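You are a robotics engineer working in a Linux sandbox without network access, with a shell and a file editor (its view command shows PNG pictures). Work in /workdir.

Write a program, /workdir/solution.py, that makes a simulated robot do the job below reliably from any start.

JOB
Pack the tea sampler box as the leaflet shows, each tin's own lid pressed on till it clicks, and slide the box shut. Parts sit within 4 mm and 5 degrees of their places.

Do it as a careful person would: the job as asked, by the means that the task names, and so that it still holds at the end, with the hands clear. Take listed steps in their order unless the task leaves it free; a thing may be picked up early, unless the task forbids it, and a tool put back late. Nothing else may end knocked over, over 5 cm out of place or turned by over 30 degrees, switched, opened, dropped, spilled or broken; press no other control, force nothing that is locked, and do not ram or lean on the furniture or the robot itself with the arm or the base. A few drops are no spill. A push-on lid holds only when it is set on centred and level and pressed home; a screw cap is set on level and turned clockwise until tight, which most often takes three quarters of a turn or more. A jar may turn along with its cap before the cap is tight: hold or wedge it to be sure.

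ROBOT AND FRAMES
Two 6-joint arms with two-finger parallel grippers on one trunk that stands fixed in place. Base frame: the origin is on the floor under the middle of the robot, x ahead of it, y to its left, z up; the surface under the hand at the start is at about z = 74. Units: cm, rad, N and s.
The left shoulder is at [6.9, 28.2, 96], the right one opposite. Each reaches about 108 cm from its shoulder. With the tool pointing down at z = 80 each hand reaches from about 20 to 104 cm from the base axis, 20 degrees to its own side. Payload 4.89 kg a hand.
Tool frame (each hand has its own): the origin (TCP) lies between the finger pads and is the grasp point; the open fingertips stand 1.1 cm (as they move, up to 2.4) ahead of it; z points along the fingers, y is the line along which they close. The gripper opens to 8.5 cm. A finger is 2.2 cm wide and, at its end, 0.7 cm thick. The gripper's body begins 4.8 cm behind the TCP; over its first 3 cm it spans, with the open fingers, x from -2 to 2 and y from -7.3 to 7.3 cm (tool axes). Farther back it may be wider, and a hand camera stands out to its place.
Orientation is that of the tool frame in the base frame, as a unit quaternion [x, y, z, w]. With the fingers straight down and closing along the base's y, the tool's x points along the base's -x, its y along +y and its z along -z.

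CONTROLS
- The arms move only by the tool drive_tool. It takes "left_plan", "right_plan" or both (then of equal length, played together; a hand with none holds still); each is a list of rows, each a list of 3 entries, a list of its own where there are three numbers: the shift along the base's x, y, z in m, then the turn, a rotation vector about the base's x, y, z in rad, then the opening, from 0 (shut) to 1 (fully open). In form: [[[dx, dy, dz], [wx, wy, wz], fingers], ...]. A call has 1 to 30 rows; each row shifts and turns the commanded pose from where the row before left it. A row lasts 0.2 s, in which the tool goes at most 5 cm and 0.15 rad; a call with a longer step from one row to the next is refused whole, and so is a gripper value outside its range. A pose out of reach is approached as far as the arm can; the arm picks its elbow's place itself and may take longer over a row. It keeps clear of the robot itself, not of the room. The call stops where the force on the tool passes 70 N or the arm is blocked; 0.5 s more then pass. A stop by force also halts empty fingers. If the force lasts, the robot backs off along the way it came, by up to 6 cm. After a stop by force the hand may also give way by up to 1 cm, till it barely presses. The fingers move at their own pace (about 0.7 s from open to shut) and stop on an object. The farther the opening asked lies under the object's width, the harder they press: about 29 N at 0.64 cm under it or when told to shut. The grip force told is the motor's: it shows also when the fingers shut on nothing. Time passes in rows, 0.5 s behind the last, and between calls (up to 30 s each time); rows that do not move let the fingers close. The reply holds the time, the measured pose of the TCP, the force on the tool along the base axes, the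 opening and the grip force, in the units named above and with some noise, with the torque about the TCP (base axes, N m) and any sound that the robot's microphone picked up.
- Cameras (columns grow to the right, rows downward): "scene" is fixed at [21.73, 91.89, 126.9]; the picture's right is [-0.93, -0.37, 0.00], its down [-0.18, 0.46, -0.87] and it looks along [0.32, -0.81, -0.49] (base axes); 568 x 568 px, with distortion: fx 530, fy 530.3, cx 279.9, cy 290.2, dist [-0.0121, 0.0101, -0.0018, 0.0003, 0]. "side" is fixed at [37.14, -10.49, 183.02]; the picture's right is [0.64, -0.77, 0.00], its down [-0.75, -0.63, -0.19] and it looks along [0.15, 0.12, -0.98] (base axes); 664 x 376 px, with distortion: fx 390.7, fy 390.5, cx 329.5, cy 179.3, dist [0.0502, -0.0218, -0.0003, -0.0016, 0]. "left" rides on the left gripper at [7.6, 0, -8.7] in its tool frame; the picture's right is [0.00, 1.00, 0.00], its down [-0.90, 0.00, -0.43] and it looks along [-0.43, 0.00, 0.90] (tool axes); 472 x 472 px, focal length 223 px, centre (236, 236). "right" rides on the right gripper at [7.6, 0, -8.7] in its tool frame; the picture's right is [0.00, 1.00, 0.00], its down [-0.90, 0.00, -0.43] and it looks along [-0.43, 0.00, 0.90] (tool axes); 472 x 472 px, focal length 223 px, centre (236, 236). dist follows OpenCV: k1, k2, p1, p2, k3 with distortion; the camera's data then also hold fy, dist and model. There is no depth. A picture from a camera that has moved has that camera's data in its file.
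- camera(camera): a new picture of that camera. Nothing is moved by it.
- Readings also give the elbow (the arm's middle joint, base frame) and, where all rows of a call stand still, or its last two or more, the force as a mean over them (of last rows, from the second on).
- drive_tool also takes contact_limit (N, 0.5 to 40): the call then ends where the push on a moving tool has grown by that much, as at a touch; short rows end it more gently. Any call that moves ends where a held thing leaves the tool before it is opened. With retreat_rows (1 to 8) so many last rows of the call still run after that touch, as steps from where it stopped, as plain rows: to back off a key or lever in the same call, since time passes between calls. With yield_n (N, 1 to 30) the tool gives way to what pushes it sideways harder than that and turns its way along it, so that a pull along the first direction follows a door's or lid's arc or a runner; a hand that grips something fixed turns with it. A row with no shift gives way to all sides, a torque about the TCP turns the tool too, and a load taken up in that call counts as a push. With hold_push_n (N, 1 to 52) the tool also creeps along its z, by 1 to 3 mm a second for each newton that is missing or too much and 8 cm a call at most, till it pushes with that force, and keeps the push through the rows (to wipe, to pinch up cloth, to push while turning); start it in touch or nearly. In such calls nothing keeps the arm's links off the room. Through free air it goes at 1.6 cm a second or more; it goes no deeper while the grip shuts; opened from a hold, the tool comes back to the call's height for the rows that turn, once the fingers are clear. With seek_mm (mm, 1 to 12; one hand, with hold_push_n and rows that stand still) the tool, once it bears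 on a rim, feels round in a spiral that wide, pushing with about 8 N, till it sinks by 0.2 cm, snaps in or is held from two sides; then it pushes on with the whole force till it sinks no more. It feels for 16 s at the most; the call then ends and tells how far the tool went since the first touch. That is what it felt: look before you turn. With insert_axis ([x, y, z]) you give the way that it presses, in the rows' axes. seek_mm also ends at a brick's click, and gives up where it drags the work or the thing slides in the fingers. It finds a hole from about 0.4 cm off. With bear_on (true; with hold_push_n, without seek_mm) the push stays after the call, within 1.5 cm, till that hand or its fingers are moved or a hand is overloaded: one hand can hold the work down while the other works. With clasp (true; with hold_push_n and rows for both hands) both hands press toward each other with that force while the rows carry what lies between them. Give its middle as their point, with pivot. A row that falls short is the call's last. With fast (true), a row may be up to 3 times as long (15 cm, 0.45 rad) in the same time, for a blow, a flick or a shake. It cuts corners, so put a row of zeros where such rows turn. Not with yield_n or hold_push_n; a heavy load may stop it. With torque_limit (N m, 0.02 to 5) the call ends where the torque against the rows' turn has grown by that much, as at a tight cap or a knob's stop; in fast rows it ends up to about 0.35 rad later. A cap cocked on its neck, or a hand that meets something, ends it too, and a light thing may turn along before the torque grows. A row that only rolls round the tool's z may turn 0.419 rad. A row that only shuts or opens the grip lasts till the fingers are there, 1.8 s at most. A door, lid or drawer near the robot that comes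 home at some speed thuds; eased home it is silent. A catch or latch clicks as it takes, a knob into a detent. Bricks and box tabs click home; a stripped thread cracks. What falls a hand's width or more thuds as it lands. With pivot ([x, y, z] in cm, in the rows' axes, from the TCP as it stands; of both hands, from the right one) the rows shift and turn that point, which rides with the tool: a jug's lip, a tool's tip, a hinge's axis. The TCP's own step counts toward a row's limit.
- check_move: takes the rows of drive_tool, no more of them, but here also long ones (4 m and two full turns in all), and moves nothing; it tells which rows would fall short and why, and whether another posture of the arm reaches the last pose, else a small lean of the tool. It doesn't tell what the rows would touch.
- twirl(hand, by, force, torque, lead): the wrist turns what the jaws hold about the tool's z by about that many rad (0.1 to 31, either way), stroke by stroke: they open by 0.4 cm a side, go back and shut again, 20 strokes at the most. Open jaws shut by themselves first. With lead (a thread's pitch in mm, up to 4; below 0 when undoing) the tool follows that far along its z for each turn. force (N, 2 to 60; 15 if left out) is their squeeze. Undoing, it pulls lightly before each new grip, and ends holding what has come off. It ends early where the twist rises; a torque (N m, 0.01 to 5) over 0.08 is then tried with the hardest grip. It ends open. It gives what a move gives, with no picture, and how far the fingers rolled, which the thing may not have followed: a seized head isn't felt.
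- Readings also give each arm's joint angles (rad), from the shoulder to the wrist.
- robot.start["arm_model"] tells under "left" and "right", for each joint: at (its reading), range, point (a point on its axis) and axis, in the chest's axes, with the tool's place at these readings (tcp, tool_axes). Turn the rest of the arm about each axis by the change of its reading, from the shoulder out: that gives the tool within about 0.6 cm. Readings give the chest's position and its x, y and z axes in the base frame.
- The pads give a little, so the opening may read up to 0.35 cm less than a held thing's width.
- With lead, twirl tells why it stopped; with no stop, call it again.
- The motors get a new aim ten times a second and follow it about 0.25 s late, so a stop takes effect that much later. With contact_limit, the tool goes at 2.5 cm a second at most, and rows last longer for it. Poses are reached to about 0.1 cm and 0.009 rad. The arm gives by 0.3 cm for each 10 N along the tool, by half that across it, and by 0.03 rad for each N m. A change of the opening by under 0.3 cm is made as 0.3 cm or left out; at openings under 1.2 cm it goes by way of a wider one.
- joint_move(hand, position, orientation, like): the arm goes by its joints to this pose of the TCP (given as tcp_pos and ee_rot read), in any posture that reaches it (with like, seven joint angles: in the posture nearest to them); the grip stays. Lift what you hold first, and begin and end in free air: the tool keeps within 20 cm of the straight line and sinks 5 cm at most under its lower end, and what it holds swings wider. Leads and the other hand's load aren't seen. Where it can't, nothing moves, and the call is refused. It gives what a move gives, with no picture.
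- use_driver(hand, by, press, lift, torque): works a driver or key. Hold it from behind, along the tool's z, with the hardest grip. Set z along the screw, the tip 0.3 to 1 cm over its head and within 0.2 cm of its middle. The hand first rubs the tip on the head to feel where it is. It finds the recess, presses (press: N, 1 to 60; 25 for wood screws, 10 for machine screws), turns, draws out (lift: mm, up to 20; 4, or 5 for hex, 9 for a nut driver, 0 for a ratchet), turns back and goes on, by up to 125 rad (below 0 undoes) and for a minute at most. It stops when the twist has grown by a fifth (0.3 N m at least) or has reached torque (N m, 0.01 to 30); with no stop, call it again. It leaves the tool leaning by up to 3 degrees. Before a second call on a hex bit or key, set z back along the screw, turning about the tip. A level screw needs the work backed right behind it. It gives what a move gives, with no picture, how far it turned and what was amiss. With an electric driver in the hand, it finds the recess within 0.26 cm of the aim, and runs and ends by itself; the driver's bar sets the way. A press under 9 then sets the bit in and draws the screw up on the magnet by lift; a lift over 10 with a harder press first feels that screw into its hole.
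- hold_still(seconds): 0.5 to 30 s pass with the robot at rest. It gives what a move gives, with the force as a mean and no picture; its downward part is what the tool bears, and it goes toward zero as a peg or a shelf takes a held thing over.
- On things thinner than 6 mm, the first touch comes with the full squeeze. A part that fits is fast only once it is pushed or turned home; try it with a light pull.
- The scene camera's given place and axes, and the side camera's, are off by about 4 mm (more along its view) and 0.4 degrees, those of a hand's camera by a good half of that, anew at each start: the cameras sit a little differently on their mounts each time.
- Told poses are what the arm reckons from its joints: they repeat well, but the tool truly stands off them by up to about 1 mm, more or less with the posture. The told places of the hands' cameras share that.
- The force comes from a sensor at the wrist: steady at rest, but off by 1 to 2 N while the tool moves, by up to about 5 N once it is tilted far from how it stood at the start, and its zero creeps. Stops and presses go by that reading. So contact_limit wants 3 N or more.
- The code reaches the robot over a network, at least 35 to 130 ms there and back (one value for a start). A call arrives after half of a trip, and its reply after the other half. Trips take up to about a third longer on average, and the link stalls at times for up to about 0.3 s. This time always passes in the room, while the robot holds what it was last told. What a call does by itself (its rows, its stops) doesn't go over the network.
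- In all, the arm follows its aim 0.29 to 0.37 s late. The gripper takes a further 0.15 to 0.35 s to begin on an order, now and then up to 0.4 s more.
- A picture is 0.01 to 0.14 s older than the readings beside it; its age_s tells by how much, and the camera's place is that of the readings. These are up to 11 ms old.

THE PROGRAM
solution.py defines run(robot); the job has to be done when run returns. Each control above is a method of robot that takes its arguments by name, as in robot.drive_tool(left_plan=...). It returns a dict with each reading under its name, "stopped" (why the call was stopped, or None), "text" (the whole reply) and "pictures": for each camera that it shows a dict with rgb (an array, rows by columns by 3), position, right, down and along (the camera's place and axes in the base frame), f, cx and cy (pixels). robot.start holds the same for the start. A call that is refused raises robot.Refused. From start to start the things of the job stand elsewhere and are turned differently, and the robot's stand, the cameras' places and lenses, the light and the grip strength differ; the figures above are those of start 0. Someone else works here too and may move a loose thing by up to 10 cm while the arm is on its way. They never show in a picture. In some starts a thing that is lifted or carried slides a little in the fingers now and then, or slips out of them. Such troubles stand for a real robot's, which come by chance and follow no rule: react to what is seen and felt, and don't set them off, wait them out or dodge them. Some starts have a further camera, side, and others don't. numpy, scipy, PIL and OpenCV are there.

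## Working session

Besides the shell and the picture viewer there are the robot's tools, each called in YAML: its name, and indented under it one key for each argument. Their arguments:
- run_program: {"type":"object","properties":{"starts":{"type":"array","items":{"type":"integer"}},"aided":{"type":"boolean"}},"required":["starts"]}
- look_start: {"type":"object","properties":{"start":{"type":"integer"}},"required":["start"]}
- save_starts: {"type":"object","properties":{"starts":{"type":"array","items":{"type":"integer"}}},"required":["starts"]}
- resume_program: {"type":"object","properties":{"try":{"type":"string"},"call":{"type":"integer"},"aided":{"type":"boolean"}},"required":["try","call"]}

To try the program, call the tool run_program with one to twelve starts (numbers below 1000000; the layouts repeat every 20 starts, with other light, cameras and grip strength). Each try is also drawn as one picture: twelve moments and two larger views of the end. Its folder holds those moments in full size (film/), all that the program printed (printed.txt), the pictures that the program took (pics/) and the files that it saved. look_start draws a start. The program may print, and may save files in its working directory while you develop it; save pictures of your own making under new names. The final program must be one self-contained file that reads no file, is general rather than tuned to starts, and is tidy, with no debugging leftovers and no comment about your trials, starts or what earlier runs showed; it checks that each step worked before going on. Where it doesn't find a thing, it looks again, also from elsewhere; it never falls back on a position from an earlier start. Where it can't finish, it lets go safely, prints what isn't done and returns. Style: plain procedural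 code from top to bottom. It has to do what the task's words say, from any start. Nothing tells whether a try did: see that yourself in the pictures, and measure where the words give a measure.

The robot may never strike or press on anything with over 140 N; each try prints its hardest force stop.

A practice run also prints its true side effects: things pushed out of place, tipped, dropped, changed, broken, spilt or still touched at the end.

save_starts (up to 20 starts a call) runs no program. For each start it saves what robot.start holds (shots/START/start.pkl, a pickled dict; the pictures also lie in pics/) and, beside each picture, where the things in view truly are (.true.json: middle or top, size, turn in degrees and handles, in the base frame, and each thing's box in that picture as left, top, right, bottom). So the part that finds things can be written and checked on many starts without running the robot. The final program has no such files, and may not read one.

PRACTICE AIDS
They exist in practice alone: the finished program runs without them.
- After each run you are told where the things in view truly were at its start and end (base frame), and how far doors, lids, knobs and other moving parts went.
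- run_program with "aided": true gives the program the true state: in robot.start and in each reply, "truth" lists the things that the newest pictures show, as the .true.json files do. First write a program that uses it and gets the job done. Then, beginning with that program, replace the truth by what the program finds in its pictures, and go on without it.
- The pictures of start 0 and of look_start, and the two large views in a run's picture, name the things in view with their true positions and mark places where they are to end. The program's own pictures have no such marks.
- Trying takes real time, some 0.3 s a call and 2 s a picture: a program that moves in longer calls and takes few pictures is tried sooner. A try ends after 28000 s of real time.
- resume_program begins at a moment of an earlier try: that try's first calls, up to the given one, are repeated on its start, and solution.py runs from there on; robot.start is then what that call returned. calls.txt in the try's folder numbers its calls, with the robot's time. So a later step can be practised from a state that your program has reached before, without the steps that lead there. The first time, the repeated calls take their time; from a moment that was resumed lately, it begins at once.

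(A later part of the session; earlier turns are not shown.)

```bash
cd /workdir && cat src/d_vision.py src/e_search.py
```

```text
# ---------------------------------------------------------------- seeing

def camera_pose(picture):
    axes = np.array([picture["right"], picture["down"], picture["along"]], float).T
    pose = frame(*picture["position"])
    pose[:3, :3] = Rotation.from_matrix(axes).as_matrix()
    return pose


def take(job, hand):
    """A picture from a hand's camera, with the tool's pose and opening at that moment."""
    picture = job.robot.camera(camera=hand)["pictures"][hand]
    return SimpleNamespace(hand=hand, rgb=cv2.GaussianBlur(np.asarray(picture["rgb"], np.float32), (0, 0), 0.7),
                           tool=camera_pose(picture) @ inverse(job.told_mount[hand]), width=opening(job, hand),
                           f=picture["f"], centre=np.array([picture["cx"], picture["cy"]]) - 0.5)


def eye(job, view):
    return view.tool @ job.mount[view.hand]


def pixels(view, points):
    """Where points in the camera's frame show."""
    return view.centre + view.f * points[..., :2] / np.maximum(points[..., 2:], 0.1)


def sample(image, at):
    at = np.asarray(at, np.float32)
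    return cv2.remap(image, at[..., 0], at[..., 1], cv2.INTER_CUBIC, borderMode=cv2.BORDER_REPLICATE)


def hidden(origin, points, blocks):
    """Which points the blocks hide from an eye at origin."""
    rays = origin - points
    rays[np.abs(rays) < 1e-9] = 1e-9
    low = (blocks[None, :, 0::2] + 0.04 - points[:, None]) / rays[:, None]
    high = (blocks[None, :, 1::2] - 0.04 - points[:, None]) / rays[:, None]
    enter, leave = np.minimum(low, high).max(2), np.maximum(low, high).min(2)
    return ((leave > enter) & (leave > 0) & (enter < 1)).any(1)


def in_sight(job, view, points, covers=()):
    """Which points (base frame) the picture shows. Covers are pairs of a pose and blocks."""
    camera = eye(job, view)
    at = pixels(view, apply(inverse(camera), points))
    seen = (at.min(1) > 5) & (at.max(1) < len(view.rgb) - 6)
    for pose, blocks in [(view.tool, gripper_blocks(view.width)), *covers]:
        seen &= ~hidden(apply(inverse(pose), camera[:3, 3]), apply(inverse(pose), points), blocks)
    return seen


def edges_in_sight(job, view, thing, pose, covers=()):
    points = thing.edges[:, :3]
    seen = in_sight(job, view, apply(pose, points), [(pose, thing.blocks), *covers])
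    if thing.outline:
        seen &= ~hidden(2 * points - apply(inverse(pose), eye(job, view)[:3, 3]), points, thing.blocks)
    return thing.edges[seen]


def find_edges(view, to_camera, edges, reach):
    """Looks across each edge for the step in colour. Returns its pixel, the normal there and a weight."""
    at = pixels(view, apply(to_camera, edges[:, :3]))
    along = pixels(view, apply(to_camera, edges[:, :3] + 0.02 * edges[:, 3:6])) - at
    along /= np.linalg.norm(along, axis=1, keepdims=True) + 1e-9
    normal = along[:, ::-1] * [1, -1]
    offsets = np.arange(-reach - 1, reach + 1.01, 0.25)
    across = at[:, None] + offsets[None, :, None] * normal[:, None]
    profile = sum(sample(view.rgb, across + k * along[:, None]) for k in (-1.2, 0, 1.2)) / 3
    change, offsets = profile[:, 4:] - profile[:, :-4], offsets[3:-3]
    slope = np.linalg.norm(change, axis=2) * (change.sum(2) * edges[:, 6:] <= 0)
    before, middle, after = slope[:, :-2], slope[:, 1:-1], slope[:, 2:]
    score = np.where((middle > before) & (middle >= after), middle * np.exp(-0.85 * (offsets / reach) ** 2), 0)
    best = np.arange(len(at)), score.argmax(1)
    vertex = (before[best] - after[best]) / (2 * (before[best] - 2 * middle[best] + after[best]) - 1e-6)
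    found = at + (offsets[best[1]] + 0.25 * np.clip(vertex, -0.5, 0.5))[:, None] * normal
    return found, normal, np.where(score[best] > 2.5, np.minimum(1.0, middle[best] / 14), 0) ** 2


def align(terms, layout, spread, reaches, guess=0.0):
    """Finds the unknowns that lay edges onto pictures. Terms are pairs of a view and edges; layout(unknowns) gives
    each term's transform into its camera. Returns the unknowns and, for each term, which edges are confirmed."""
    spread = np.array(spread, float)
    x = np.zeros(len(spread)) + guess
    for reach in reaches:
        found = [find_edges(view, to_camera, edges, reach)
                 for (view, edges), to_camera in zip(terms, layout(x * spread))]
        strength = np.concatenate([weights for _, _, weights in found])

        def misses(trial):
            return np.concatenate([((pixels(view, apply(to_camera, edges[:, :3])) - at) * normal).sum(1) for
                                   (view, edges), to_camera, (at, normal, _) in zip(terms, layout(trial * spread), found)])

        slopes = np.stack([(misses(x + 0.01 * unit) - misses(x)) / 0.01 for unit in np.eye(len(x))], 1)
        for _ in range(5):
            miss = misses(x)
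            weighted = slopes.T * strength / (1 + (miss / (0.28 * reach)) ** 2)
            x = x - np.linalg.solve(weighted @ slopes + 0.5 * np.eye(len(x)), weighted @ miss + 0.5 * x)
    confirmed = (np.abs(misses(x)) < 0.8) & (strength > 0.1)
    return x * spread, np.split(confirmed, np.cumsum([len(edges) for _, edges in terms])[:-1])


def fit(job, views, thing, pose, spread, reaches=(4, 2.5, 1.5), covers=()):
    """Refines a thing's pose. Spread tells how far each shift and turn (rad), in its own frame, may be off.
    Returns the pose and the share of its edges that the pictures confirm."""
    terms = [(view, edges_in_sight(job, view, thing, pose, covers)) for view in views]
    terms = [(view, edges) for view, edges in terms if len(edges) >= 6]
    if not terms:
        return pose, 0.0
    to_cameras = [inverse(eye(job, view)) @ pose for view, _ in terms]
    step, confirmed = align(terms, lambda x: [to_camera @ nudge(x) for to_camera in to_cameras], spread, reaches)
    return pose @ nudge(step), float(np.concatenate(confirmed).mean())


def viewpoint(point, height, yaw, ahead=9.0):
    """The tool pose whose camera, that high above the point, sees it so many degrees ahead of straight down."""
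    return tool_at(*point[:2], point[2] + height - 8.7, yaw) @ frame(x=height * np.tan(np.radians(ahead)) - 7.6)


def look(job, hand, tool):
    travel(job, hand, tool)
    play(job, {hand: [tool]})
    return take(job, hand)


def calibrate_on_fingers(job, hand, views):
    """Works out how the camera sits on its hand from the open fingers."""
    terms, mount = [(view, OPEN_PADS.edges) for view in views], job.told_mount[hand]
    trials = [align(terms, lambda x: [inverse(mount @ nudge(x))] * len(terms), MOUNT_SPREAD, (5, 3.5, 2.5, 1.5),
                    [a, b, 0, 0, 0, 0]) for a in (0, -1, 1) for b in (0, -1, 1)]
    job.mount[hand] = mount @ nudge(max(trials, key=lambda trial: np.mean(trial[1]))[0])


def calibrate_on_box(job, hand, views):
    """Refines that with several sights of the empty box. Returns the share of its edges that are confirmed."""
    mount, box = job.mount[hand], job.box
    terms = [(view, OPEN_PADS.edges) for view in views] * 2
    terms += [(view, edges_in_sight(job, view, EMPTY_BOX, box)) for view in views]

    def layout(x):
        to_camera = inverse(mount @ nudge(x[:6]))
        placed = box @ nudge([*x[6:9], 0, 0, x[9]])
        return [to_camera] * 2 * len(views) + [to_camera @ inverse(view.tool) @ placed for view in views]

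    x, confirmed = align(terms, layout, MOUNT_SPREAD + [1.0, 1.0, 1.0, 0.05], (4, 2.5, 1.5, 1.5))
    job.mount[hand], job.box = mount @ nudge(x[:6]), box @ nudge([*x[6:9], 0, 0, x[9]])
    job.table[hand] = job.box[2, 3]
    return float(np.concatenate(confirmed[-len(views):]).mean())


# ---------------------------------------------------------------- finding things

def from_above(job, view, xs, ys, z):
    """The picture laid onto a level grid at height z, and where on it the view is clear."""
    camera = eye(job, view)
    points = apply(inverse(camera), np.stack(np.broadcast_arrays(xs[:, None], ys[None, :], z), -1))
    at = pixels(view, points).astype(np.float32)
    coarse = np.stack(np.meshgrid(*[np.arange(0, len(view.rgb), 4.0)] * 2), -1)
    rays = np.dstack([(coarse - view.centre) / view.f, np.ones(coarse.shape[:2])])
    clear = in_sight(job, view, apply(camera, 30 * rays.reshape(-1, 3))).reshape(coarse.shape[:2])
    blur = 0.4 * view.f * (xs[1] - xs[0]) / (camera[2, 3] - z)
    return (sample(cv2.GaussianBlur(view.rgb, (0, 0), blur), at),
            cv2.remap(np.uint8(clear), at[..., 0] / 4, at[..., 1] / 4, cv2.INTER_NEAREST))


def edge_map(job, views, xs, ys, z):
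    """The edges at height z on which the views agree, as complex numbers with twice the edge's direction."""
    total, count = 0, 0
    for view in views:
        image, clear = from_above(job, view, xs, ys, z)
        along_x, along_y = np.gradient(image, axis=(0, 1))
        field = -((along_x + 1j * along_y) ** 2).sum(2)
        total, count = total + clear * field / (np.abs(field) + 60), count + clear
    return gaussian_filter(total / (count + 0.2), 1.0).astype(np.complex64)


def search(job, views, thing, area, count, turn=360.0):
    """The likeliest poses of a thing that stands on the table within an area (x0, x1, y0, y1), with their scores."""
    table = job.table[views[0].hand]
    edges = thing.edges[(np.abs(thing.edges[:, 5]) < 0.5) & (thing.edges[:, 2] > 0.2)]
    edges = edges[::1 + len(edges) // 120]
    places, ways, levels = edges[:, 0] + 1j * edges[:, 1], edges[:, 3] + 1j * edges[:, 4], np.round(2 * edges[:, 2]) / 2
    pad = int(4 * np.abs(places).max()) + 2
    xs, ys = (np.arange(low - pad / 4, high + pad / 4, 0.25) for low, high in (area[:2], area[2:]))
    maps = {level: edge_map(job, views, xs, ys, table + edges[levels == level, 2].mean()) for level in set(levels)}
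    yaws = np.linspace(0, turn, max(1, int(np.radians(turn) * pad / 3)), endpoint=False)
    scores = []
    for spin in np.exp(1j * np.radians(yaws)):
        cells = np.round(4 * np.c_[(spin * places).real, (spin * places).imag]).astype(int)
        scores.append(sum((maps[level][pad + i:i - pad:2, pad + j:j - pad:2] * np.complex64(np.conj(spin * way) ** 2)).real
                          for (i, j), way, level in zip(cells, ways, levels)) / len(edges))
    scores = np.array(scores)
    peaks = np.argwhere((scores == maximum_filter(scores, (7, 9, 9), mode=("wrap", "nearest", "nearest"))) & (scores > 0.05))
    peaks = sorted(peaks, key=lambda peak: -scores[tuple(peak)])[:count]
    return [(frame(xs[pad + 2 * i], ys[pad + 2 * j], table, yaws[k]), scores[k, i, j]) for k, i, j in peaks]


def shape_of(name):
    kinds = {"tin": TIN, "cap": CAP, "scoop": SCOOP, "lid": SLIDER, "divider": LONG if name == DIVIDERS[0] else SHORT}
    return kinds[name.split()[-1]]


def best_fit(job, views, thing, area, turn=360.0):
    """The pose of a thing within an area, and how sure it is (0 to 1)."""
    best = None, 0.0
    for pose, score in search(job, views, thing, area, 3, turn):
        pose, support = fit(job, views, thing, pose, [0.5, 0.5, 0, 0, 0, 0.05 * (turn > 0)])
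        best = max(best, (pose, (score + support) / 2), key=lambda found: found[1])
    return best


def around(pose, reach):
    x, y = pose[:2, 3]
    return x - reach, x + reach, y - reach, y + reach


def colours_at(job, view, points):
    points = points[in_sight(job, view, points)]
    return sample(view.rgb, pixels(view, apply(inverse(eye(job, view)), points))[None])[0] if len(points) else points


def tint(job, views, pose, z):
    """The colour on top of a round thing in the view with the least glare, and the share of it that glare leaves."""
    points = apply(pose, np.vstack([circle(radius, z, 12)[:, :3] for radius in (0.6, 1.0, 1.4)]))
    seen = [colours_at(job, view, points) / job.grey[view.hand] for view in views]
    colours = [np.median(colours, 0) for colours in seen if len(colours) == len(points)] or [np.ones(3)]
    colour = min(colours, key=min) + 0.03
    return np.log(colour[[0, 2]] / colour[1]), min(1.0, (0.62 / colour.min()) ** 2)


def mismatch(name, colour, strength):
    """How far a colour is from that of the named tin or cap; another one's is about 1 away."""
    return np.linalg.norm(colour - strength * np.array(COLOURS[name])) / (0.25 if name.endswith("tin") else 0.9)


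def over_box(job, pose):
    x, y, _ = np.abs(apply(inverse(job.box), pose[:3, 3]))
    return x < 12.5 and y < 7.5


def find_round_things(job, views, names):
    """Shares out the round things in the views among the named tins and caps."""
    spots = []
    for kind, thing, z in (("tin", TIN, TIN_HEIGHT - 0.5), ("cap", CAP, CAP_HEIGHT)):
        for pose, score in search(job, views, thing, WORK_AREA, 40, 0.0):
            if score > 0.33 and not over_box(job, pose):
                spot = next((spot for spot in spots if any(apart(pose, seen[0]) < 3.5 for seen in spot.values())), None)
                if spot is None:
                    spots.append(spot := {})
                spot.setdefault(kind, (pose, score, *tint(job, views, pose, z)))
    costs = np.zeros((len(names), len(spots) + len(names)))
    for row, name in enumerate(names):
        for column, spot in enumerate(spots):
            if name[-3:] in spot:
                _, score, colour, strength = spot[name[-3:]]
                least = 0.25 if name.endswith("tin") else 0.42
                costs[row, column] = min(0.0, least - score + 0.4 * mismatch(name, colour, strength) ** 2)
    return {names[row]: spots[column][names[row][-3:]][0]
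            for row, column in zip(*linear_sum_assignment(costs)) if costs[row, column] < 0}


def find_loose_things(job, views):
    """Updates the places of all parts that are still to be packed; None where one is not seen."""
    found = find_round_things(job, views, [name for name in job.loose if name in COLOURS])
    dividers = [name for name in DIVIDERS if name in job.loose]
    if dividers:
        rack, sure = best_fit(job, views, rack_shape(len(dividers)), WORK_AREA)
        found.update({name: rack @ frame(0, -4.0 * DIVIDERS.index(name), FLOOR) for name in dividers if sure > 0.55})
    for name in {"scoop", "sliding lid"} & set(job.loose):
        pose, sure = best_fit(job, views, shape_of(name), WORK_AREA)
        found[name] = pose if sure > 0.5 else None
    job.loose = {name: found.get(name) for name in job.loose}


def find_box(job, views, area):
    """Once parts hide the marks on its floor, the box's ends are told apart by how it stood before."""
    pose, sure = best_fit(job, views, EMPTY_BOX if job.box is None else FILLED_BOX, area)
    if sure > 0.5:
        turned = job.box is not None and abs(wrap(yaw_of(pose) - yaw_of(job.box))) > 90
        job.box = pose @ frame(yaw=180.0 * turned)
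    return sure > 0.5


def overview(job, hand, shift):
    """Pictures of this hand's half of the table."""
    side = 1 if hand == "left" else -1
    views = [look(job, hand, tool_at(x + shift, side * (y - shift), job.table[hand] + 35.0))
             for x, y in ((78, 24), (64, 33), (50, 20), (37, 32))]
    park(job, hand)
    return views


def table_colour(job, views):
    points = np.array([(x, y, job.table[views[0].hand]) for x in range(45, 75, 2) for y in range(-35, 36, 2)])
    return np.median(np.vstack([colours_at(job, view, points) for view in views]), 0)


def survey(job):
    """Finds the box, the leaflet and all parts still to be packed, looking again from elsewhere while one is missing."""
    views = []
    for shift in (0.0, -6.0, 5.0):
        for hand in HANDS:
            job.fingers[hand] = FULL_OPENING
            own = overview(job, hand, shift)
            if hand not in job.grey:
                calibrate_on_fingers(job, hand, own)
                job.grey[hand] = table_colour(job, own)
            views += own
        if not find_box(job, views, WORK_AREA):
            continue
        leaflet, sure = best_fit(job, views, LEAFLET, (job.box[0, 3], WORK_AREA[1], -45, 45))
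        job.leaflet = leaflet if sure > 0.5 else job.leaflet
        find_loose_things(job, views)
        if all(pose is not None for pose in job.loose.values()):
            return
    missing = ["box"] if job.box is None else [name for name, pose in job.loose.items() if pose is None]
    raise Trouble("cannot find: " + ", ".join(missing))
```

```bash
cd /workdir && cat src/f_steps.py src/g_run.py; cat dev/trace.py dev/show.py dev/off.py
```

```text
# ---------------------------------------------------------------- picking and carrying

def awkwardness(job, hand, tool, width, ignore=None):
    """Grows as the hand comes near to things and the wrist near to its limit."""
    things = [(pose, shape_of(name)) for name, pose in job.loose.items() if name != ignore and pose is not None]
    things += [(pose, thing) for pose, thing in ((job.box, FILLED_BOX), (job.leaflet, LEAFLET)) if pose is not None]
    points = apply(tool, hand_points(width))
    crowding = sum(max(0.0, 1.5 - gap(points, pose, thing)) ** 2 for pose, thing in things)
    return crowding + max(0.0, abs(wrist_angle(hand, tool)) - 135) / 10 + abs(wrist_angle(hand, tool)) / 3000


def choose_grip(job, hand, name, part):
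    """The easiest of the ways to hold a part, judged where it stands and where it goes."""
    def cost(choice):
        hold, spin, seat = choice
        return pick[hold, spin] + place[hold, seat]

    holds, spins, seats = range(len(part.holds)), part.spins, range(len(part.seats))
    pick = {(h, s): awkwardness(job, hand, job.loose[name] @ frame(yaw=s) @ part.holds[h], part.wide, name)
            for h in holds for s in spins}
    place = {(h, s): awkwardness(job, hand, job.box @ part.seats[s] @ part.holds[h], part.width, name)
             for h in holds for s in seats}
    hold, spin, seat = min(((h, s, t) for h in holds for s in spins for t in seats), key=cost)
    job.loose[name] = job.loose[name] @ frame(yaw=spin)
    return part.holds[hold], part.seats[seat]


def spot(job, hand, name):
    """Takes a picture and finds a loose part close to where it was seen last. Returns None if it is not there."""
    view, thing, pose = take(job, hand), shape_of(name), job.loose[name]
    pose = frame(z=job.table[hand] + FLOOR * (name in DIVIDERS) - pose[2, 3]) @ pose
    spread = [0.5, 0.5, 0, 0, 0, 0.05 * (name not in COLOURS)]
    trials = [fit(job, [view], thing, pose @ frame(x, y), spread, (5, 3, 1.5))
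              for x, y in ((0, 0), (0.4, 0), (-0.4, 0), (0, 0.4), (0, -0.4))]
    pose, support = max(trials, key=lambda trial: trial[1])
    return pose if support > 0.6 else None


def fetch(job, hand, name, part):
    """Picks a part up. Returns its pose in the tool's frame and the seat that goes with this grip."""
    for _ in range(4):
        hold, seat = choose_grip(job, hand, name, part)
        job.fingers[hand] = part.wide
        travel(job, hand, raised(job.loose[name] @ hold, 6.0))
        pose = spot(job, hand, name)
        if pose is not None:
            settle(job, hand, raised(pose @ hold, 2.0))
            if not feel(job, hand, pose @ hold, limit=5.0):
                held = inverse(tool_pose(job, hand)) @ pose
                if abs(set_fingers(job, hand, part.width - 0.7) - part.width + 0.1) < 0.3:
                    del job.loose[name]
                    held[1, 3] = inverse(hold)[1, 3]
                    return held, seat
            set_fingers(job, hand, part.wide)
        move(job, hand, raised(job.aim[hand], 8.0))
        survey(job)
    raise Trouble(f"cannot pick up the {name}")


def refind_box(job, hand, view, covers=()):
    pose, support = fit(job, [view], FILLED_BOX, job.box, [0.5, 0.5, 0, 0, 0, 0.03], (6, 4, 2.5, 1.5), covers)
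    if support < 0.6:
        raise Trouble("the box is not where it was")
    job.box = pose


def present(job, hand, name, held, seat, height):
    """Carries the held part to above its seat and measures both. Returns the part's pose in the tool's frame."""
    thing = shape_of(name)
    travel(job, hand, raised(job.box @ seat @ inverse(held), height), apply(held, thing.edges[:, :3]), step=3.0)
    play(job, {hand: [job.aim[hand]]})
    view = take(job, hand)
    refind_box(job, hand, view, [(view.tool @ held, thing.blocks)])
    pose, support = fit(job, [view], thing, view.tool @ held, [0.4, 0.4, 0.4, 0.02, 0.02, 0.002], (7, 5, 3, 1.5))
    return held


# ---------------------------------------------------------------- the steps

def part_of(holds, seats, spins, width, wide):
    """Holds are tool poses in the part's frame, seats its poses in the box, spins the turns that leave it alike."""
    return SimpleNamespace(holds=holds, seats=seats, spins=spins, width=width, wide=wide)


def calibrate(job, hand):
    centre = apply(job.box, (0, 0, 3.0))
    views = [look(job, hand, viewpoint(centre, height, yaw)) for height, yaw in ((36, 0), (24, 80), (24, -80), (22, 0))]
    if not find_box(job, views[:1], around(job.box, 12)) or calibrate_on_box(job, hand, views) < 0.7:
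        raise Trouble("cannot measure the box")


def fit_long_divider(job):
    hand, name = "right", DIVIDERS[0]
    z = DIVIDER_HEIGHT - 1.5 + tip_length(0.4)
    part = part_of([tool_at(0, 0, z, yaw) for yaw in (0, 180)], [frame(LONG_SEAT, 0, FLOOR)], [0], 0.4, 2.2)
    held, seat = fetch(job, hand, name, part)
    feel(job, hand, raised(job.aim[hand], 2.0), limit=8.0)
    held = present(job, hand, name, held, seat, 8.0)
    goal = job.box @ seat @ inverse(held)
    settle(job, hand, job.box @ frame(0.25, 0, 6.0) @ seat @ inverse(held))
    feel(job, hand, job.box @ frame(0.25, 0, 3.4) @ seat @ inverse(held))
    settle(job, hand, raised(goal, 3.3))
    feel(job, hand, raised(goal, -0.3), limit=6.0, step=0.3)
    let_go(job, hand, 1.6)


def let_go(job, hand, width):
    set_fingers(job, hand, width)
    move(job, hand, raised(job.aim[hand], 7.0), step=1.5)


def fit_short_divider(job, name, x):
    hand = "right"
    z = DIVIDER_HEIGHT - 1.5 + tip_length(0.4)
    part = part_of([tool_at(-1.7, 0, z, 0)], [frame(x, 0, FLOOR, yaw) for yaw in (90, -90)], [0, 180], 0.4, 2.2)
    held, seat = fetch(job, hand, name, part)
    feel(job, hand, raised(job.aim[hand], 2.0), limit=8.0)
    held = present(job, hand, name, held, seat, 8.0)
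    goal, askew = (job.box @ seat @ frame(yaw=yaw) @ inverse(held) for yaw in (0, 18))
    settle(job, hand, raised(askew, 6.0))
    feel(job, hand, raised(askew, 4.0))
    feel(job, hand, raised(goal, 4.0))
    settle(job, hand, raised(goal, 3.9))
    feel(job, hand, raised(goal, -0.3), limit=6.0, step=0.3)
    let_go(job, hand, 1.6)


def round_part(flavour, top, depth, width, lift):
    """Fingers reach into a corner cell only slantwise and set off towards the middle of the box."""
    x, y = CELLS[flavour]
    z, spins = top - depth + tip_length(width), range(0, 360, 15)
    if x > SHORT_SEATS[0]:
        return part_of([tool_at(0, 0, z)], [frame(x, y, lift, yaw) for yaw in (90, -90)], spins, width, width + 1.4)
    return part_of([tool_at(0.75, 0, z, yaw) for yaw in (0, 180)], [frame(x + 0.1, y, lift, -47 * np.sign(y))],
                   spins, width, width + 1.4)


def pack_tin(job, flavour):
    hand, name = "left", flavour + " tin"
    held, seat = fetch(job, hand, name, round_part(flavour, TIN_HEIGHT, 0.85, 4.35, FLOOR))
    held = present(job, hand, name, held, seat, 9.0)
    goal = job.box @ seat @ inverse(held)
    move(job, hand, raised(goal, 6.2))
    feel(job, hand, raised(goal, 0.7), limit=4.0)
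    let_go(job, hand, opening(job, hand) + 0.5)


def pack_cap(job, flavour):
    hand, name = "left", flavour + " cap"
    held, seat = fetch(job, hand, name, round_part(flavour, CAP_HEIGHT, 0.9, 4.85, FLOOR + TIN_HEIGHT - 0.9))
    held = present(job, hand, name, held, seat, 9.0)
    view = take(job, hand)
    tin, support = fit(job, [view], TIN, job.box @ frame(z=FLOOR - seat[2, 3]) @ seat, [0.3, 0.3, 0, 0, 0, 0], (5, 3, 1.5),
                       [(view.tool @ held, CAP.blocks)])
    cap = raised(tin, TIN_HEIGHT - 0.9)
    goal = cap @ inverse(held)
    settle(job, hand, raised(goal, 1.8))
    feel(job, hand, raised(goal, 0.45), limit=4.0, step=0.2)
    set_fingers(job, hand, opening(job, hand) + 0.45)
    move(job, hand, raised(job.aim[hand], 4.0), step=1.5)
    press = tool_at(*cap[:3, 3], heading(job.aim[hand]))
    set_fingers(job, hand, 0.0)
    move(job, hand, raised(press, CAP_HEIGHT + 2.4 + 1.2))
    feel(job, hand, raised(press, CAP_HEIGHT + 2.4 - 0.5), limit=4.0, step=0.2)
    feel(job, hand, raised(press, CAP_HEIGHT + 2.4 - 2.0), limit=35.0, step=0.2)
    feel(job, hand, raised(press, CAP_HEIGHT + 2.4 - 0.8), limit=4.0, step=0.2)
    job.fingers[hand] = 6.0
    move(job, hand, raised(job.aim[hand], 2.0), raised(job.aim[hand], 7.0), step=1.5)


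def pack_scoop(job):
    hand, name = "right", "scoop"
    part = part_of([tool_at(2.55, -1.15, 0.75 + tip_length(0.3), yaw) for yaw in (0, 180)], [frame(9.3, 0, FLOOR, -90)],
                   [0], 0.35, 1.3)
    held, seat = fetch(job, hand, name, part)
    held = present(job, hand, name, held, seat, 8.0)
    goal = job.box @ seat @ inverse(held)
    settle(job, hand, raised(goal, 6.0))
    feel(job, hand, raised(goal, 0.03), limit=4.0)
    let_go(job, hand, opening(job, hand) + 0.4)


def slide_lid(job):
    name = "sliding lid"
    hand = "left" if (job.box @ frame(30.0))[1, 3] > 10 else "right"
    other = HANDS[hand == "left"]
    part = part_of([tool_at(10.85, 0, 0.55 + tip_length(1.3), yaw) for yaw in (90, -90)], [frame(22.8, 0, LEDGE)], [0], 1.3, 3.2)
    held, seat = fetch(job, hand, name, part)
    held = present(job, hand, name, held, seat, 4.0)
    job.fingers[other] = FULL_OPENING
    view = look(job, other, viewpoint(apply(job.box, (11, 0, 6.0)), 18, yaw_of(job.box), 35))
    fit(job, [view], SLIDER, tool_pose(job, hand) @ held, [0.05, 0.3, 0.3, 0.0, 0.03, 0.01], (7, 5, 3, 1.5))

    def at(nose, height, dip):
        return job.box @ frame(nose, 0, LEDGE + height, pitch=-dip) @ frame(11.5) @ inverse(held)

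    move(job, hand, at(11.3, 2.0, 1.5), step=1.0)
    feel(job, hand, at(11.3, -0.1, 1.5), step=0.3)
    take(job, other)
    feel(job, hand, at(9.5, -0.1, 1.5), step=0.3)
    take(job, other)
    feel(job, hand, at(7.0, 0.05, 0), step=0.3)
    park(job, other)
    feel(job, hand, at(-11.6, 0.05, 0), limit=8.0, step=0.5)
    let_go(job, hand, 2.2)


def begin(robot):
    job = SimpleNamespace(robot=robot, now=robot.start, sounds=[], box=None, leaflet=None, grey={},
                          table=dict.fromkeys(HANDS, 74.0), fingers=dict.fromkeys(HANDS, FULL_OPENING),
                          loose=dict.fromkeys([*DIVIDERS, *COLOURS, "scoop", "sliding lid"]))
    job.aim = {hand: tool_pose(job, hand) for hand in HANDS}
    job.told_mount = {hand: inverse(job.aim[hand]) @ camera_pose(robot.start["pictures"][hand]) for hand in HANDS}
    job.mount = dict(job.told_mount)
    return job


def run(robot):
    job = begin(robot)
    survey(job)
    for hand in HANDS:
        calibrate(job, hand)
        if hand == "left":
            park(job, hand)
    steps = [(fit_long_divider,)] + [(fit_short_divider, name, x) for name, x in zip(DIVIDERS[1:], SHORT_SEATS)]
    steps += [(park, "right")] + [(step, flavour) for step in (pack_tin, pack_cap) for flavour in CELLS]
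    steps += [(park, "left"), (pack_scoop,), (park, "right"), (slide_lid,)]
    for step, *details in steps:
        try:
            step(job, *details)
        except Trouble as trouble:
            print("TROUBLE", trouble)
            for hand in HANDS:
                if job.aim[hand][2, 3] < 100:
                    take(job, hand)
                    move(job, hand, raised(job.aim[hand], 10))
    look(job, "right", viewpoint(apply(job.box, (0, 0, 3.0)), 22, 0))


# ================= development tracing (not part of the final program)
import pickle, sys, time, base64, zlib, traceback
np.set_printoptions(precision=2, suppress=True, linewidth=200)
DEV = SimpleNamespace(calls=0, job=None, n=0, last=None, fits=[])
class Counting:
    def __init__(s, r): s.r = r; s.start = r.start; s.Refused = r.Refused
    def __getattr__(s, k):
        f = getattr(s.r, k)
        def g(**kw):
            DEV.calls += 1
            out = f(**kw)
            if k != 'camera':
                h = 'left' if 'left_plan' in kw or kw.get('hand') == 'left' else 'right'
                opts = {a: b for a, b in kw.items() if not a.endswith('_plan')}
                snd = {a: b for a, b in out.items() if 'sound' in a.lower() or 'hear' in a.lower()}
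                if opts or out['stopped'] or snd or sounds_in(out):
                    j = DEV.job; p = np.array(out[h + '_tcp_pos'])
                    q = apply(inverse(j.box), p) if j and j.box is not None else p
                    print(f"  #{DEV.calls} {h[0]} {opts} box{q} F{np.array(out[h + '_ft_force'])} w{out[h + '_gripper_width']} {(out['stopped'] or '').replace('the force on the tool changed by as much as was asked', 'TOUCH').split('; the commanded')[0][:200]} {snd or sounds_in(out) or ''}")
            return out
        return g
_begin = begin
def begin(robot):
    DEV.job = _begin(Counting(robot)); return DEV.job
_take = take
def take(job, hand):
    v = _take(job, hand); v.call = DEV.calls; return v
_fit = fit
def _name(th):
    return next((k for k, v in globals().items() if v is th), 'other')
def fit(job, views, thing, pose, spread, *a, **k):
    p, s = _fit(job, views, thing, pose, spread, *a, **k)
    if len(views) == 1:
        d = twist(pose, p); d[3:] *= 57.3
        v = views[0]; DEV.fits.append((v.call, v.hand, _name(thing), pose, p, s, v.width, job.mount[v.hand], job.told_mount[v.hand]))
        if sys._getframe(1).f_code.co_name not in ('<listcomp>', 'spot', 'best_fit'):
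            print(f"  #{v.call} fit {_name(thing)} {s:.2f} {d}")
    return p, s
def _state(job): return {k: v for k, v in vars(job).items() if k not in ('robot', 'now')}
def _traced(name):
    f = globals()[name]
    def g(job, *a, **k):
        words = [x for x in a if isinstance(x, (str, int, float))]
        if name in STEPS_SAVED: pickle.dump(_state(job), open(f'state_{DEV.calls}.pkl', 'wb'))
        out = f(job, *a, **k) if name not in STEPS_SAVED else (print(f"#{DEV.calls} t={job.now['clock']:.0f} {name} {words}"), f(job, *a, **k))[1]
        if name == 'spot':
            L = [x for x in DEV.fits if x[0] == DEV.calls]
            print(f"  #{DEV.calls} spot {words} {max([x[5] for x in L] or [0]):.2f}", None if out is None else twist(job.loose[a[1]], out) * [1, 1, 1, 57, 57, 57])
        if name == 'set_fingers': print(f"  #{DEV.calls} fingers {a[1]:.2f} -> {out} grip {job.now[a[0] + '_grip_force']}")
        if name == 'survey': print('  box', job.box[:3, 3], round(yaw_of(job.box), 1), {k: (v[:2, 3].round(0).tolist()) for k, v in job.loose.items()})
        return out
    globals()[name] = g
STEPS_SAVED = [k for k in list(globals()) if k.startswith(('fit_', 'pack_', 'slide_', 'shut_')) or k in ('survey', 'calibrate', 'check_all')]
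for _k in STEPS_SAVED + ['spot', 'set_fingers']: _traced(_k)
_run = run
def run(robot):
    try:
        (resumed if 'resumed' in globals() else _run)(robot)
    except Exception:
        print(traceback.format_exc()[-900:])
    pickle.dump(DEV.fits, open('fits.pkl', 'wb'))
    print('calls', DEV.calls, 'clock', DEV.job.now['clock']); print(' ' * 1500)
def restore(robot, blob, calls):
    job = SimpleNamespace(robot=Counting(robot), now=robot.start, **pickle.loads(zlib.decompress(base64.b64decode(blob))))
    DEV.job = job; DEV.calls = calls; return job
# show.py run call[,call...] [scale] : pictures with the fitted shapes
exec(open('/workdir/dev/off.py').read())
d=glob.glob(f'/workdir/runs/{sys.argv[1]}*')[0]; F=pickle.load(open(d+'/fits.pkl','rb')) if os.path.exists(d+'/fits.pkl') else []
sc=float(sys.argv[3]) if len(sys.argv)>3 else 1.5
crop=tuple(map(int,sys.argv[4].split(','))) if len(sys.argv)>4 else (66,40,406,380)
ims=[]
cams=[int(l.split()[0]) for l in open(d+'/calls.txt') if l.strip().endswith('camera')]
files=sorted((f for f in glob.glob(d+'/pics/*.png') if not os.path.basename(f).startswith('000')),key=lambda f:int(os.path.basename(f).split('_')[0]))
PIC=dict(zip(cams[::-1],files[::-1]))
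for c in map(int,sys.argv[2].split(',')):
    f=PIC[c]; h=f[:-4].split('_')[-1]; p=json.load(open(f[:-4]+'.json')); p['rgb']=cv2.imread(f)[:,:,::-1]
    L=[x for x in F if x[0]==c]; best={}
    for x in L:
        if x[2] in globals() and (x[2] not in best or x[5]>best[x[2]][5]): best[x[2]]=x
    job=blank_job(); job.told_mount[h]=L[0][8] if L else np.eye(4); job.mount[h]=L[0][7] if L else np.eye(4); job.now={h+'_gripper_width':L[0][6] if L else 8}
    job.robot=SimpleNamespace(camera=lambda camera:{'pictures':{h:p}}); v=take(job,h); v.rgb=p['rgb'].astype(np.float32)
    im=draw(job,v,[(globals()[k],x[4]) for k,x in best.items()],sc,crop); cv2.putText(im,str(c),(4,16),0,.55,(0,0,255),2); ims.append(im)
sheet(ims,min(len(ims),int(os.environ.get('COLS',3))))
# offline helpers: load the sources and turn saved pictures into views
import glob,pickle,json,sys,os
exec(''.join(open(f).read() for f in sorted(glob.glob('/workdir/src/*.py'))))
def blank_job():
    return SimpleNamespace(mount={},told_mount={},table={h:74. for h in HANDS},now={},box=None,leaflet=None)
def pkl_view(job,f):
    p,r,t=pickle.load(open(f,'rb')); h='left' if '_left' in f else 'right'
    job.now=r
    if h not in job.mount:
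        job.told_mount[h]=inverse(tool_pose(job,h))@camera_pose(p); job.mount[h]=job.told_mount[h].copy()
    job.robot=SimpleNamespace(camera=lambda camera:{'pictures':{h:p}})
    v=take(job,h); v.truth=t; return v
def tpose(t,z=74.): return frame(t['centre'][0],t['centre'][1],z,t['yaw'])
def draw(job,view,items,scale=2,crop=None,gam=0.7):
    im=(255*(np.clip(view.rgb[:,:,::-1],0,255)/255)**gam).astype(np.uint8); x0,y0,x1,y1=crop or (0,0,472,400)
    im=cv2.resize(im[y0:y1,x0:x1],None,fx=scale,fy=scale,interpolation=cv2.INTER_CUBIC)
    for k,(th,pose) in enumerate(items):
        e=edges_in_sight(job,view,th,pose)
        for a in (pixels(view,apply(inverse(eye(job,view))@pose,e[:,:3]))-[x0,y0]+.5)*scale-.5:
            cv2.circle(im,(int(a[0]*4),int(a[1]*4)),3,[(0,255,0),(255,0,255),(255,255,0),(0,0,255)][k%4],-1,cv2.LINE_AA,2)
    return im
def sheet(ims,cols,out='/workdir/v/a.png'):
    H=max(i.shape[0] for i in ims);W=max(i.shape[1] for i in ims)
    ims=[cv2.copyMakeBorder(i,0,H-i.shape[0],0,W-i.shape[1],0) for i in ims]
    while len(ims)%cols: ims.append(np.zeros_like(ims[0]))
    cv2.imwrite(out,np.vstack([np.hstack(ims[i:i+cols]) for i in range(0,len(ims),cols)]))
def survey_views(d):
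    job=blank_job(); V=[pkl_view(job,f'{d}/ov_{h}{k}.pkl') for h in HANDS for k in range(3)]
    for h in HANDS: calibrate_on_fingers(job,h,[v for v in V if v.hand==h])
    T={}
    for v in V:
        for t in v.truth: T[(t['name'],tuple(t['centre']))]=t
    return job,V,list(T.values())
DIRS=sorted(glob.glob('/workdir/runs/00[456]_start*'),key=lambda d:d[-2:])
np.set_printoptions(linewidth=200,precision=3,suppress=True)
def run_views(run):
    """job, function call->view, fits"""
    d=glob.glob(f'/workdir/runs/{run}*')[0]; F=pickle.load(open(d+'/fits.pkl','rb'))
    cams=[int(l.split()[0]) for l in open(d+'/calls.txt') if l.strip().endswith('camera')]
    files=sorted((f for f in glob.glob(d+'/pics/*.png') if not os.path.basename(f).startswith('000')),key=lambda f:int(os.path.basename(f).split('_')[0]))
    PIC=dict(zip(cams[::-1],files[::-1]))
    st=pickle.load(open(max(glob.glob(d+'/state_*.pkl'),key=lambda f:int(f.split('_')[-1][:-4])),'rb'))
    job=SimpleNamespace(**st)
    def view(c,w=None):
        f=PIC[c]; h=f[:-4].split('_')[-1]; p=json.load(open(f[:-4]+'.json')); p['rgb']=cv2.imread(f)[:,:,::-1]
        job.now={h+'_gripper_width':w or next((x[6] for x in F if x[0]==c),8.53)}
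        job.robot=SimpleNamespace(camera=lambda camera:{'pictures':{h:p}}); return take(job,h)
    return job,view,F
```

```bash
cd /workdir && ls runs | tail -12 && ls runs/011_start0 runs/011_start0/film && cat runs/011_start0/printed.txt | head -150
```

```text
006_start36
006_start37
006_start38
006_start39
007_start0
008_start0
009_start0
010_start0
011_start0
011_start2
011_start3
011_start4
runs/011_start0:
calls.txt
film
film.png
fits.pkl
pics
printed.txt
solution.py
state_0.pkl
state_123.pkl
state_137.pkl
state_149.pkl
state_165.pkl
state_177.pkl
state_193.pkl
state_209.pkl
state_233.pkl
state_256.pkl
state_26.pkl
state_276.pkl
state_303.pkl
state_330.pkl
state_355.pkl
state_373.pkl
state_39.pkl
state_51.pkl
state_74.pkl
state_87.pkl
state_97.pkl

runs/011_start0/film:
00_0s.png
01_22s.png
02_61s.png
03_93s.png
04_118s.png
05_150s.png
06_204s.png
07_256s.png
08_317s.png
09_393s.png
10_491s.png
11_591s.png
#0 t=0 survey []
  box [62.8   6.63 74.  ] -89.2 {'long divider': [57.0, -24.0], 'first short divider': [53.0, -24.0], 'second short divider': [49.0, -24.0], 'third short divider': [45.0, -24.0], 'rooibos tin': [66.0, 31.0], 'blue pea tin': [74.0, 23.0], 'mint tin': [59.0, 24.0], 'fennel tin': [59.0, 33.0], 'hibiscus tin': [76.0, 8.0], 'cacao tin': [82.0, 33.0], 'rooibos cap': [76.0, 44.0], 'blue pea cap': [49.0, 30.0], 'mint cap': [41.0, 31.0], 'fennel cap': [68.0, 50.0], 'hibiscus cap': [46.0, 50.0], 'cacao cap': [50.0, 40.0], 'scoop': [70.0, -12.0], 'sliding lid': [44.0, 9.0]}
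#26 t=27 calibrate ['left']
#39 t=56 calibrate ['right']
#51 t=74 fit_long_divider []
  #53 spot ['right', 'long divider'] 0.99 [ 0.13 -0.02  0.01  0.    0.   -0.08]
  #59 r {'contact_limit': 5.0} box[31.08 -5.95  5.06] F[ 0.5 -0.3 -0.2] w2.25  
  #60 fingers -0.30 -> 0.4 grip 25.1
  #61 r {'contact_limit': 8.0} box[31.09 -5.94  7.05] F[ 0.8 -0.7 -0.4] w0.4  
  #64 fit FILLED_BOX 0.99 [ 0.01 -0.02  0.    0.    0.    0.02]
  #64 fit LONG 0.94 [ 0.02  0.04 -0.04  0.46 -0.79  0.06]
  #70 r {'contact_limit': 4.0} box[-1.51 -0.04  8.49] F[ 0.4 -0.5 -1. ] w0.4  
  #72 r {'contact_limit': 6.0} box[-1.7  -0.03  5.05] F[ 0.9 -0.2  0. ] w0.4 stopped in row 12 (right hand): TOUCH 
  #73 fingers 1.60 -> 1.6 grip 0.1
#74 t=108 fit_short_divider ['first short divider', -5.3]
  #76 spot ['right', 'first short divider'] 1.00 [-0.04  0.03  0.01  0.    0.   -0.09]
  #82 r {'contact_limit': 5.0} box[ 32.42 -10.09   5.08] F[ 0.6 -0.2  0. ] w2.2  
  #83 fingers -0.30 -> 0.4 grip 25.0
  #84 r {'contact_limit': 8.0} box[ 32.41 -10.09   7.13] F[ 1.1 -0.6 -0.9] w0.4  
  #85 r {} box[31.68 -9.9  14.98] F[ 0.5 -0.3 -0.7] w0.0 stopped in row 5 (right hand): the held thing left the tool 
TROUBLE the right hand was stopped: stopped in row 5 (right hand): the held thing left the tool; the commanded pose is now the measured one
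#87 t=124 fit_short_divider ['second short divider', 0.5]
  #89 spot ['right', 'second short divider'] 1.00 [-0.04  0.02  0.01  0.    0.   -0.  ]
  #92 r {'contact_limit': 5.0} box[ 32.24 -14.05   5.12] F[ 1.  -0.1 -0.5] w2.2  
  #93 fingers -0.30 -> 0.4 grip 25.2
  #94 r {'contact_limit': 8.0} box[ 32.23 -14.07   7.12] F[ 1.1 -0.6 -0.7] w0.4  
  #95 r {} box[ 4.34 -3.33 14.94] F[ 0.9 -0.2 -0.9] w0.0 stopped in row 16 (right hand): the held thing left the tool 
TROUBLE the right hand was stopped: stopped in row 16 (right hand): the held thing left the tool; the commanded pose is now the measured one
#97 t=138 fit_short_divider ['third short divider', 6.3]
  #99 spot ['right', 'third short divider'] 1.00 [-0.03  0.04  0.01  0.    0.    0.04]
  #105 r {'contact_limit': 5.0} box[ 31.97 -18.15   5.08] F[ 0.8 -0.4 -0.6] w2.2  
  #106 fingers -0.30 -> 0.4 grip 24.8
  #107 r {'contact_limit': 8.0} box[ 31.99 -18.21   7.05] F[ 0.7 -0.5 -0.8] w0.4  
  #110 fit FILLED_BOX 0.73 [0.   0.04 0.   0.   0.   0.02]
  #110 fit SHORT 1.00 [-0.08  0.    0.27 -0.11  0.74 -0.  ]
  #114 r {'contact_limit': 4.0} box[ 6.82 -1.64  9.01] F[ 0.6 -0.1 -0.3] w0.4  
  #115 r {'contact_limit': 4.0} box[ 6.25 -1.74  9.03] F[ 0.6 -0.9 -0.9] w0.4  
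  #120 r {'contact_limit': 6.0} box[ 6.3  -1.75  5.08] F[ 0.5 -0.5  1.6] w0.4 stopped in row 14 (right hand): TOUCH 
  #121 fingers 1.60 -> 1.6 grip 0.2
#123 t=178 pack_tin ['rooibos']
  #125 spot ['left', 'rooibos tin'] 1.00 [ 0.18 -0.15 -0.    0.    0.    0.  ]
  #129 l {'contact_limit': 5.0} box[-24.61   3.41   5.19] F[-0.4 -0.3  0.4] w5.72  
  #130 fingers 3.65 -> 4.25 grip 22.2
  #133 fit FILLED_BOX 0.95 [ 0.04 -0.06  0.    0.    0.   -0.03]
  #133 fit TIN 1.00 [-0.    0.01 -0.    0.22  0.23  0.  ]
  #135 l {'contact_limit': 4.0} box[-7.66  2.54  6.54] F[-0.2 -0.7  0.1] w4.25  
  #136 fingers 4.75 -> 4.72 grip 0.0
#137 t=201 pack_tin ['blue pea']
  #139 spot ['left', 'blue pea tin'] 1.00 [-0.04  0.26 -0.    0.    0.   -0.  ]
  #145 l {'contact_limit': 5.0} box[-16.21  11.83   5.3 ] F[ 0.  -0.6  0.5] w5.72  
  #146 fingers 3.65 -> 4.25 grip 22.1
  #147 l {} box[-15.66  10.9   15.01] F[ 0.1 -0.4  0. ] w3.67 stopped in row 6 (left hand): the held thing left the tool 
TROUBLE the left hand was stopped: stopped in row 6 (left hand): the held thing left the tool; the commanded pose is now the measured one
#149 t=216 pack_tin ['mint']
  #151 spot ['left', 'mint tin'] 1.00 [-0.2   0.03 -0.    0.    0.   -0.  ]
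  #157 l {'contact_limit': 5.0} box[-18.01  -3.64   5.22] F[-0.1 -0.6  0.5] w5.75  
  #158 fingers 3.65 -> 4.28 grip 22.7
  #161 fit FILLED_BOX 0.98 [ 0.01 -0.    0.    0.    0.    0.05]
  #161 fit TIN 0.93 [-0.01  0.01  0.03 -0.13 -0.54 -0.  ]
  #163 l {'contact_limit': 4.0} box[-2.43  2.86  6.53] F[-0.1 -0.7  0. ] w4.28  
  #164 fingers 4.78 -> 4.72 grip 0.2
#165 t=239 pack_tin ['fennel']
  #167 spot ['left', 'fennel tin'] 1.00 [-0.3   0.19 -0.    0.    0.   -0.  ]
  #169 l {'contact_limit': 5.0} box[-26.66  -3.5    5.26] F[-0.2 -0.5  0.5] w5.72  
  #170 fingers 3.65 -> 4.25 grip 22.6
  #173 fit FILLED_BOX 0.93 [-0.01  0.01  0.    0.    0.   -0.01]
  #173 fit TIN 0.96 [ 0.01 -0.    0.06 -0.03 -0.4  -0.  ]
  #175 l {'contact_limit': 4.0} box[-2.42 -2.93  6.61] F[ 0.2 -0.4  0.2] w4.25  
  #176 fingers 4.75 -> 4.72 grip 0.2
#177 t=260 pack_tin ['hibiscus']
  #179 spot ['left', 'hibiscus tin'] 1.00 [ 0.1 -0.3 -0.   0.   0.   0. ]
  #185 l {'contact_limit': 5.0} box[-0.33 13.16  5.34] F[-0.3 -0.4  0.6] w5.72  
  #186 fingers 3.65 -> 4.28 grip 22.8
  #189 fit FILLED_BOX 0.95 [ 0.   -0.02  0.    0.    0.   -0.03]
  #189 fit TIN 0.97 [ 0.02 -0.01  0.07 -0.15 -0.54 -0.  ]
  #191 l {'contact_limit': 4.0} box[3.44 2.83 6.79] F[ 0.  -0.7  0.1] w4.28  
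  #192 fingers 4.78 -> 4.72 grip 0.0
#193 t=282 pack_tin ['cacao']
  #195 spot ['left', 'cacao tin'] 1.00 [-0.1   0.23 -0.    0.    0.    0.  ]
  #201 l {'contact_limit': 5.0} box[-26.28  19.1    5.31] F[ 0.1 -0.6  0.3] w5.72  
  #202 fingers 3.65 -> 4.28 grip 22.3
  #205 fit FILLED_BOX 0.93 [-0.    0.02  0.    0.    0.    0.01]
  #205 fit TIN 0.97 [-0.04 -0.01  0.02 -0.11 -0.47 -0.  ]
  #207 l {'contact_limit': 4.0} box[ 3.45 -2.95  6.66] F[-0.2 -0.5  0. ] w4.28  
  #208 fingers 4.78 -> 4.75 grip 0.0
#209 t=309 pack_cap ['rooibos']
  #211 spot ['left', 'rooibos cap'] 0.83 [-0.19 -0.23 -0.    0.    0.    0.  ]
  #214 l {'contact_limit': 5.0} box[-36.85  13.79   2.49] F[-0.2 -0.6  0.1] w6.25  
  #215 fingers 4.15 -> 4.75 grip 22.0
  #218 fit FILLED_BOX 0.96 [-0.01 -0.01  0.    0.    0.    0.01]
  #218 fit CAP 0.96 [-0.09 -0.01 -0.07 -0.07  0.42  0.  ]
  #219 fit TIN 0.97 [-0.01  0.12  0.    0.    0.    0.  ]
  #225 l {'contact_limit': 4.0} box[-7.47  2.39  6.57] F[-0.1 -0.4  0.1] w4.75  
  #226 fingers 5.20 -> 5.2 grip 0.1
  #228 fingers 0.00 -> 0.0 grip 23.4
  #230 l {'contact_limit': 4.0} box[-7.98  3.01  7.35] F[-0.4 -0.7  1.8] w0.0 stopped in row 8 (left hand): TOUCH 
  #231 l {'contact_limit': 35.0} box[-7.99  3.05  7.22] F[-1.  -0.6  4. ] w0.0 stopped in row 11 (left hand): TOUCH {'heard': 'snap'}
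  #232 l {'contact_limit': 4.0} box[-8.    3.06  7.23] F[ 0.  -0.8  1.7] w0.0 stopped in row 3 (left hand): TOUCH 
#233 t=345 pack_cap ['blue pea']
  #235 spot ['left', 'blue pea cap'] 0.84 [-0.05  0.3  -0.    0.    0.   -0.  ]
  #241 l {'contact_limit': 5.0} box[-23.13 -12.61   2.45] F[ 0.  -0.2  0.2] w6.33  
  #242 fingers 4.15 -> 4.85 grip 27.9
  #245 fit FILLED_BOX 0.94 [ 0.01  0.08  0.    0.    0.   -0.21]
  #245 fit CAP 0.94 [-0.03  0.01 -0.    0.31 -0.35  0.  ]
  #246 fit TIN 0.24 [ 0.02 -0.05  0.    0.    0.    0.  ]
  #248 l {'contact_limit': 4.0} box[-7.57 -2.36  6.53] F[ 0.1 -0.5  0.4] w4.85  
  #249 fingers 5.30 -> 5.33 grip 0.1
  #251 fingers 0.00 -> 0.0 grip 23.3
  #253 l {'contact_limit': 4.0} box[-8.08 -2.92  6.65] F[-0.4 -0.6  0.4] w0.0  
  #254 l {'contact_limit': 35.0} box[-8.07 -2.92  5.22] F[-0.3 -0.5  0.2] w0.0  
  #255 l {'contact_limit': 4.0} box[-8.09 -2.9   6.36] F[ 0.1 -0.4 -0.8] w0.0  
#256 t=381 pack_cap ['mint']
  #258 spot ['left', 'mint cap'] 0.96 [ 0.18 -0.01 -0.    0.    0.   -0.  ]
  #260 l {'contact_limit': 5.0} box[-24.55 -21.32   2.41] F[-0.1 -0.5  0.4] w6.25  
  #261 fingers 4.15 -> 4.75 grip 22.1
  #264 fit FILLED_BOX 0.99 [ 0.02 -0.03  0.    0.    0.   -0.06]
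  #264 fit CAP 1.00 [ 0.03  0.01 -0.07  0.14  0.18 -0.  ]
  #265 fit TIN 0.97 [-0.04  0.04  0.    0.    0.   -0.  ]
  #268 l {'contact_limit': 4.0} box[-2.44  2.9   6.39] F[ 0.2 -0.9  1.2] w4.75  
  #269 fingers 5.20 -> 5.2 grip 0.1
  #271 fingers 0.00 -> 0.0 grip 21.5
  #273 l {'contact_limit': 4.0} box[-2.43  2.9   7.36] F[-0.4 -0.7  1.5] w0.0 stopped in row 7 (left hand): TOUCH 
  #274 l {'contact_limit': 35.0} box[-2.4   2.99  7.22] F[-1.  -0.3  4.6] w0.0 stopped in row 11 (left hand): TOUCH {'heard': 'snap'}
  #275 l {'contact_limit': 4.0} box[-2.4   2.98  7.23] F[ 0.2 -0.9  1.8] w0.0 stopped in row 3 (left hand): TOUCH 
#276 t=413 pack_cap ['fennel']
  #278 spot ['left', 'fennel cap'] 0.75 [-0.16  0.06 -0.    0.    0.    0.  ]
  #284 l {'contact_limit': 5.0} box[-43.83   5.62   2.41] F[ 0.1 -0.3  0.6] w6.33  
  #285 fingers 4.15 -> 4.85 grip 27.3
  #288 fit FILLED_BOX 0.90 [-0.    0.04  0.    0.    0.   -0.06]
  #288 fit CAP 0.92 [ 0.03  0.01 -0.04  0.07 -0.08 -0.  ]
  #289 fit TIN 0.82 [ 0.02  0.02  0.    0.    0.   -0.  ]
  #295 l {'contact_limit': 4.0} box[-2.39 -2.8   6.43] F[-0.2 -0.4  0.7] w4.85  
  #296 fingers 5.30 -> 5.35 grip 0.1
  #298 fingers 0.00 -> 0.0 grip 23.9
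  #300 l {'contact_limit': 4.0} box[-2.4  -2.81  7.36] F[-0.1 -0.6  0.9] w0.0 stopped in row 8 (left hand): TOUCH 
  #301 l {'contact_limit': 35.0} box[-2.36 -2.76  7.22] F[-0.5 -0.5  3.1] w0.0 stopped in row 11 (left hand): TOUCH {'heard': 'snap'}
  #302 l {'contact_limit': 4.0} box[-2.37 -2.78  7.23] F[ 0.5 -0.5  1.5] w0.0 stopped in row 3 (left hand): TOUCH 
#303 t=454 pack_cap ['hibiscus']
  #305 spot ['left', 'hibiscus cap'] 0.79 [ 0.15  0.21 -0.    0.    0.    0.  ]
  #311 l {'contact_limit': 5.0} box[-43.81 -16.2    2.37] F[-0.1 -0.3  0.5] w6.33  
  #312 fingers 4.15 -> 4.75 grip 22.9
  #315 fit FILLED_BOX 0.95 [ 0.   -0.01  0.    0.    0.   -0.14]
  #315 fit CAP 0.92 [ 0.01 -0.   -0.08 -0.13  0.1  -0.  ]
  #316 fit TIN 0.88 [ 0.01 -0.02  0.    0.    0.   -0.  ]
  #322 l {'contact_limit': 4.0} box[3.46 2.96 6.4 ] F[ 0.  -0.6  0.5] w4.75  
  #323 fingers 5.20 -> 5.2 grip 0.1
  #325 fingers 0.00 -> 0.0 grip 22.0
  #327 l {'contact_limit': 4.0} box[3.43 2.94 7.35] F[ 0.1 -0.5  1. ] w0.0 stopped in row 8 (left hand): TOUCH 
  #328 l {'contact_limit': 35.0} box[3.44 3.02 7.22] F[-1.2  0.   4.1] w0.0 stopped in row 11 (left hand): TOUCH {'heard': 'snap'}
  #329 l {'contact_limit': 4.0} box[3.43 3.01 7.23] F[ 0.2 -0.7  1.5] w0.0 stopped in row 3 (left hand): TOUCH 
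```

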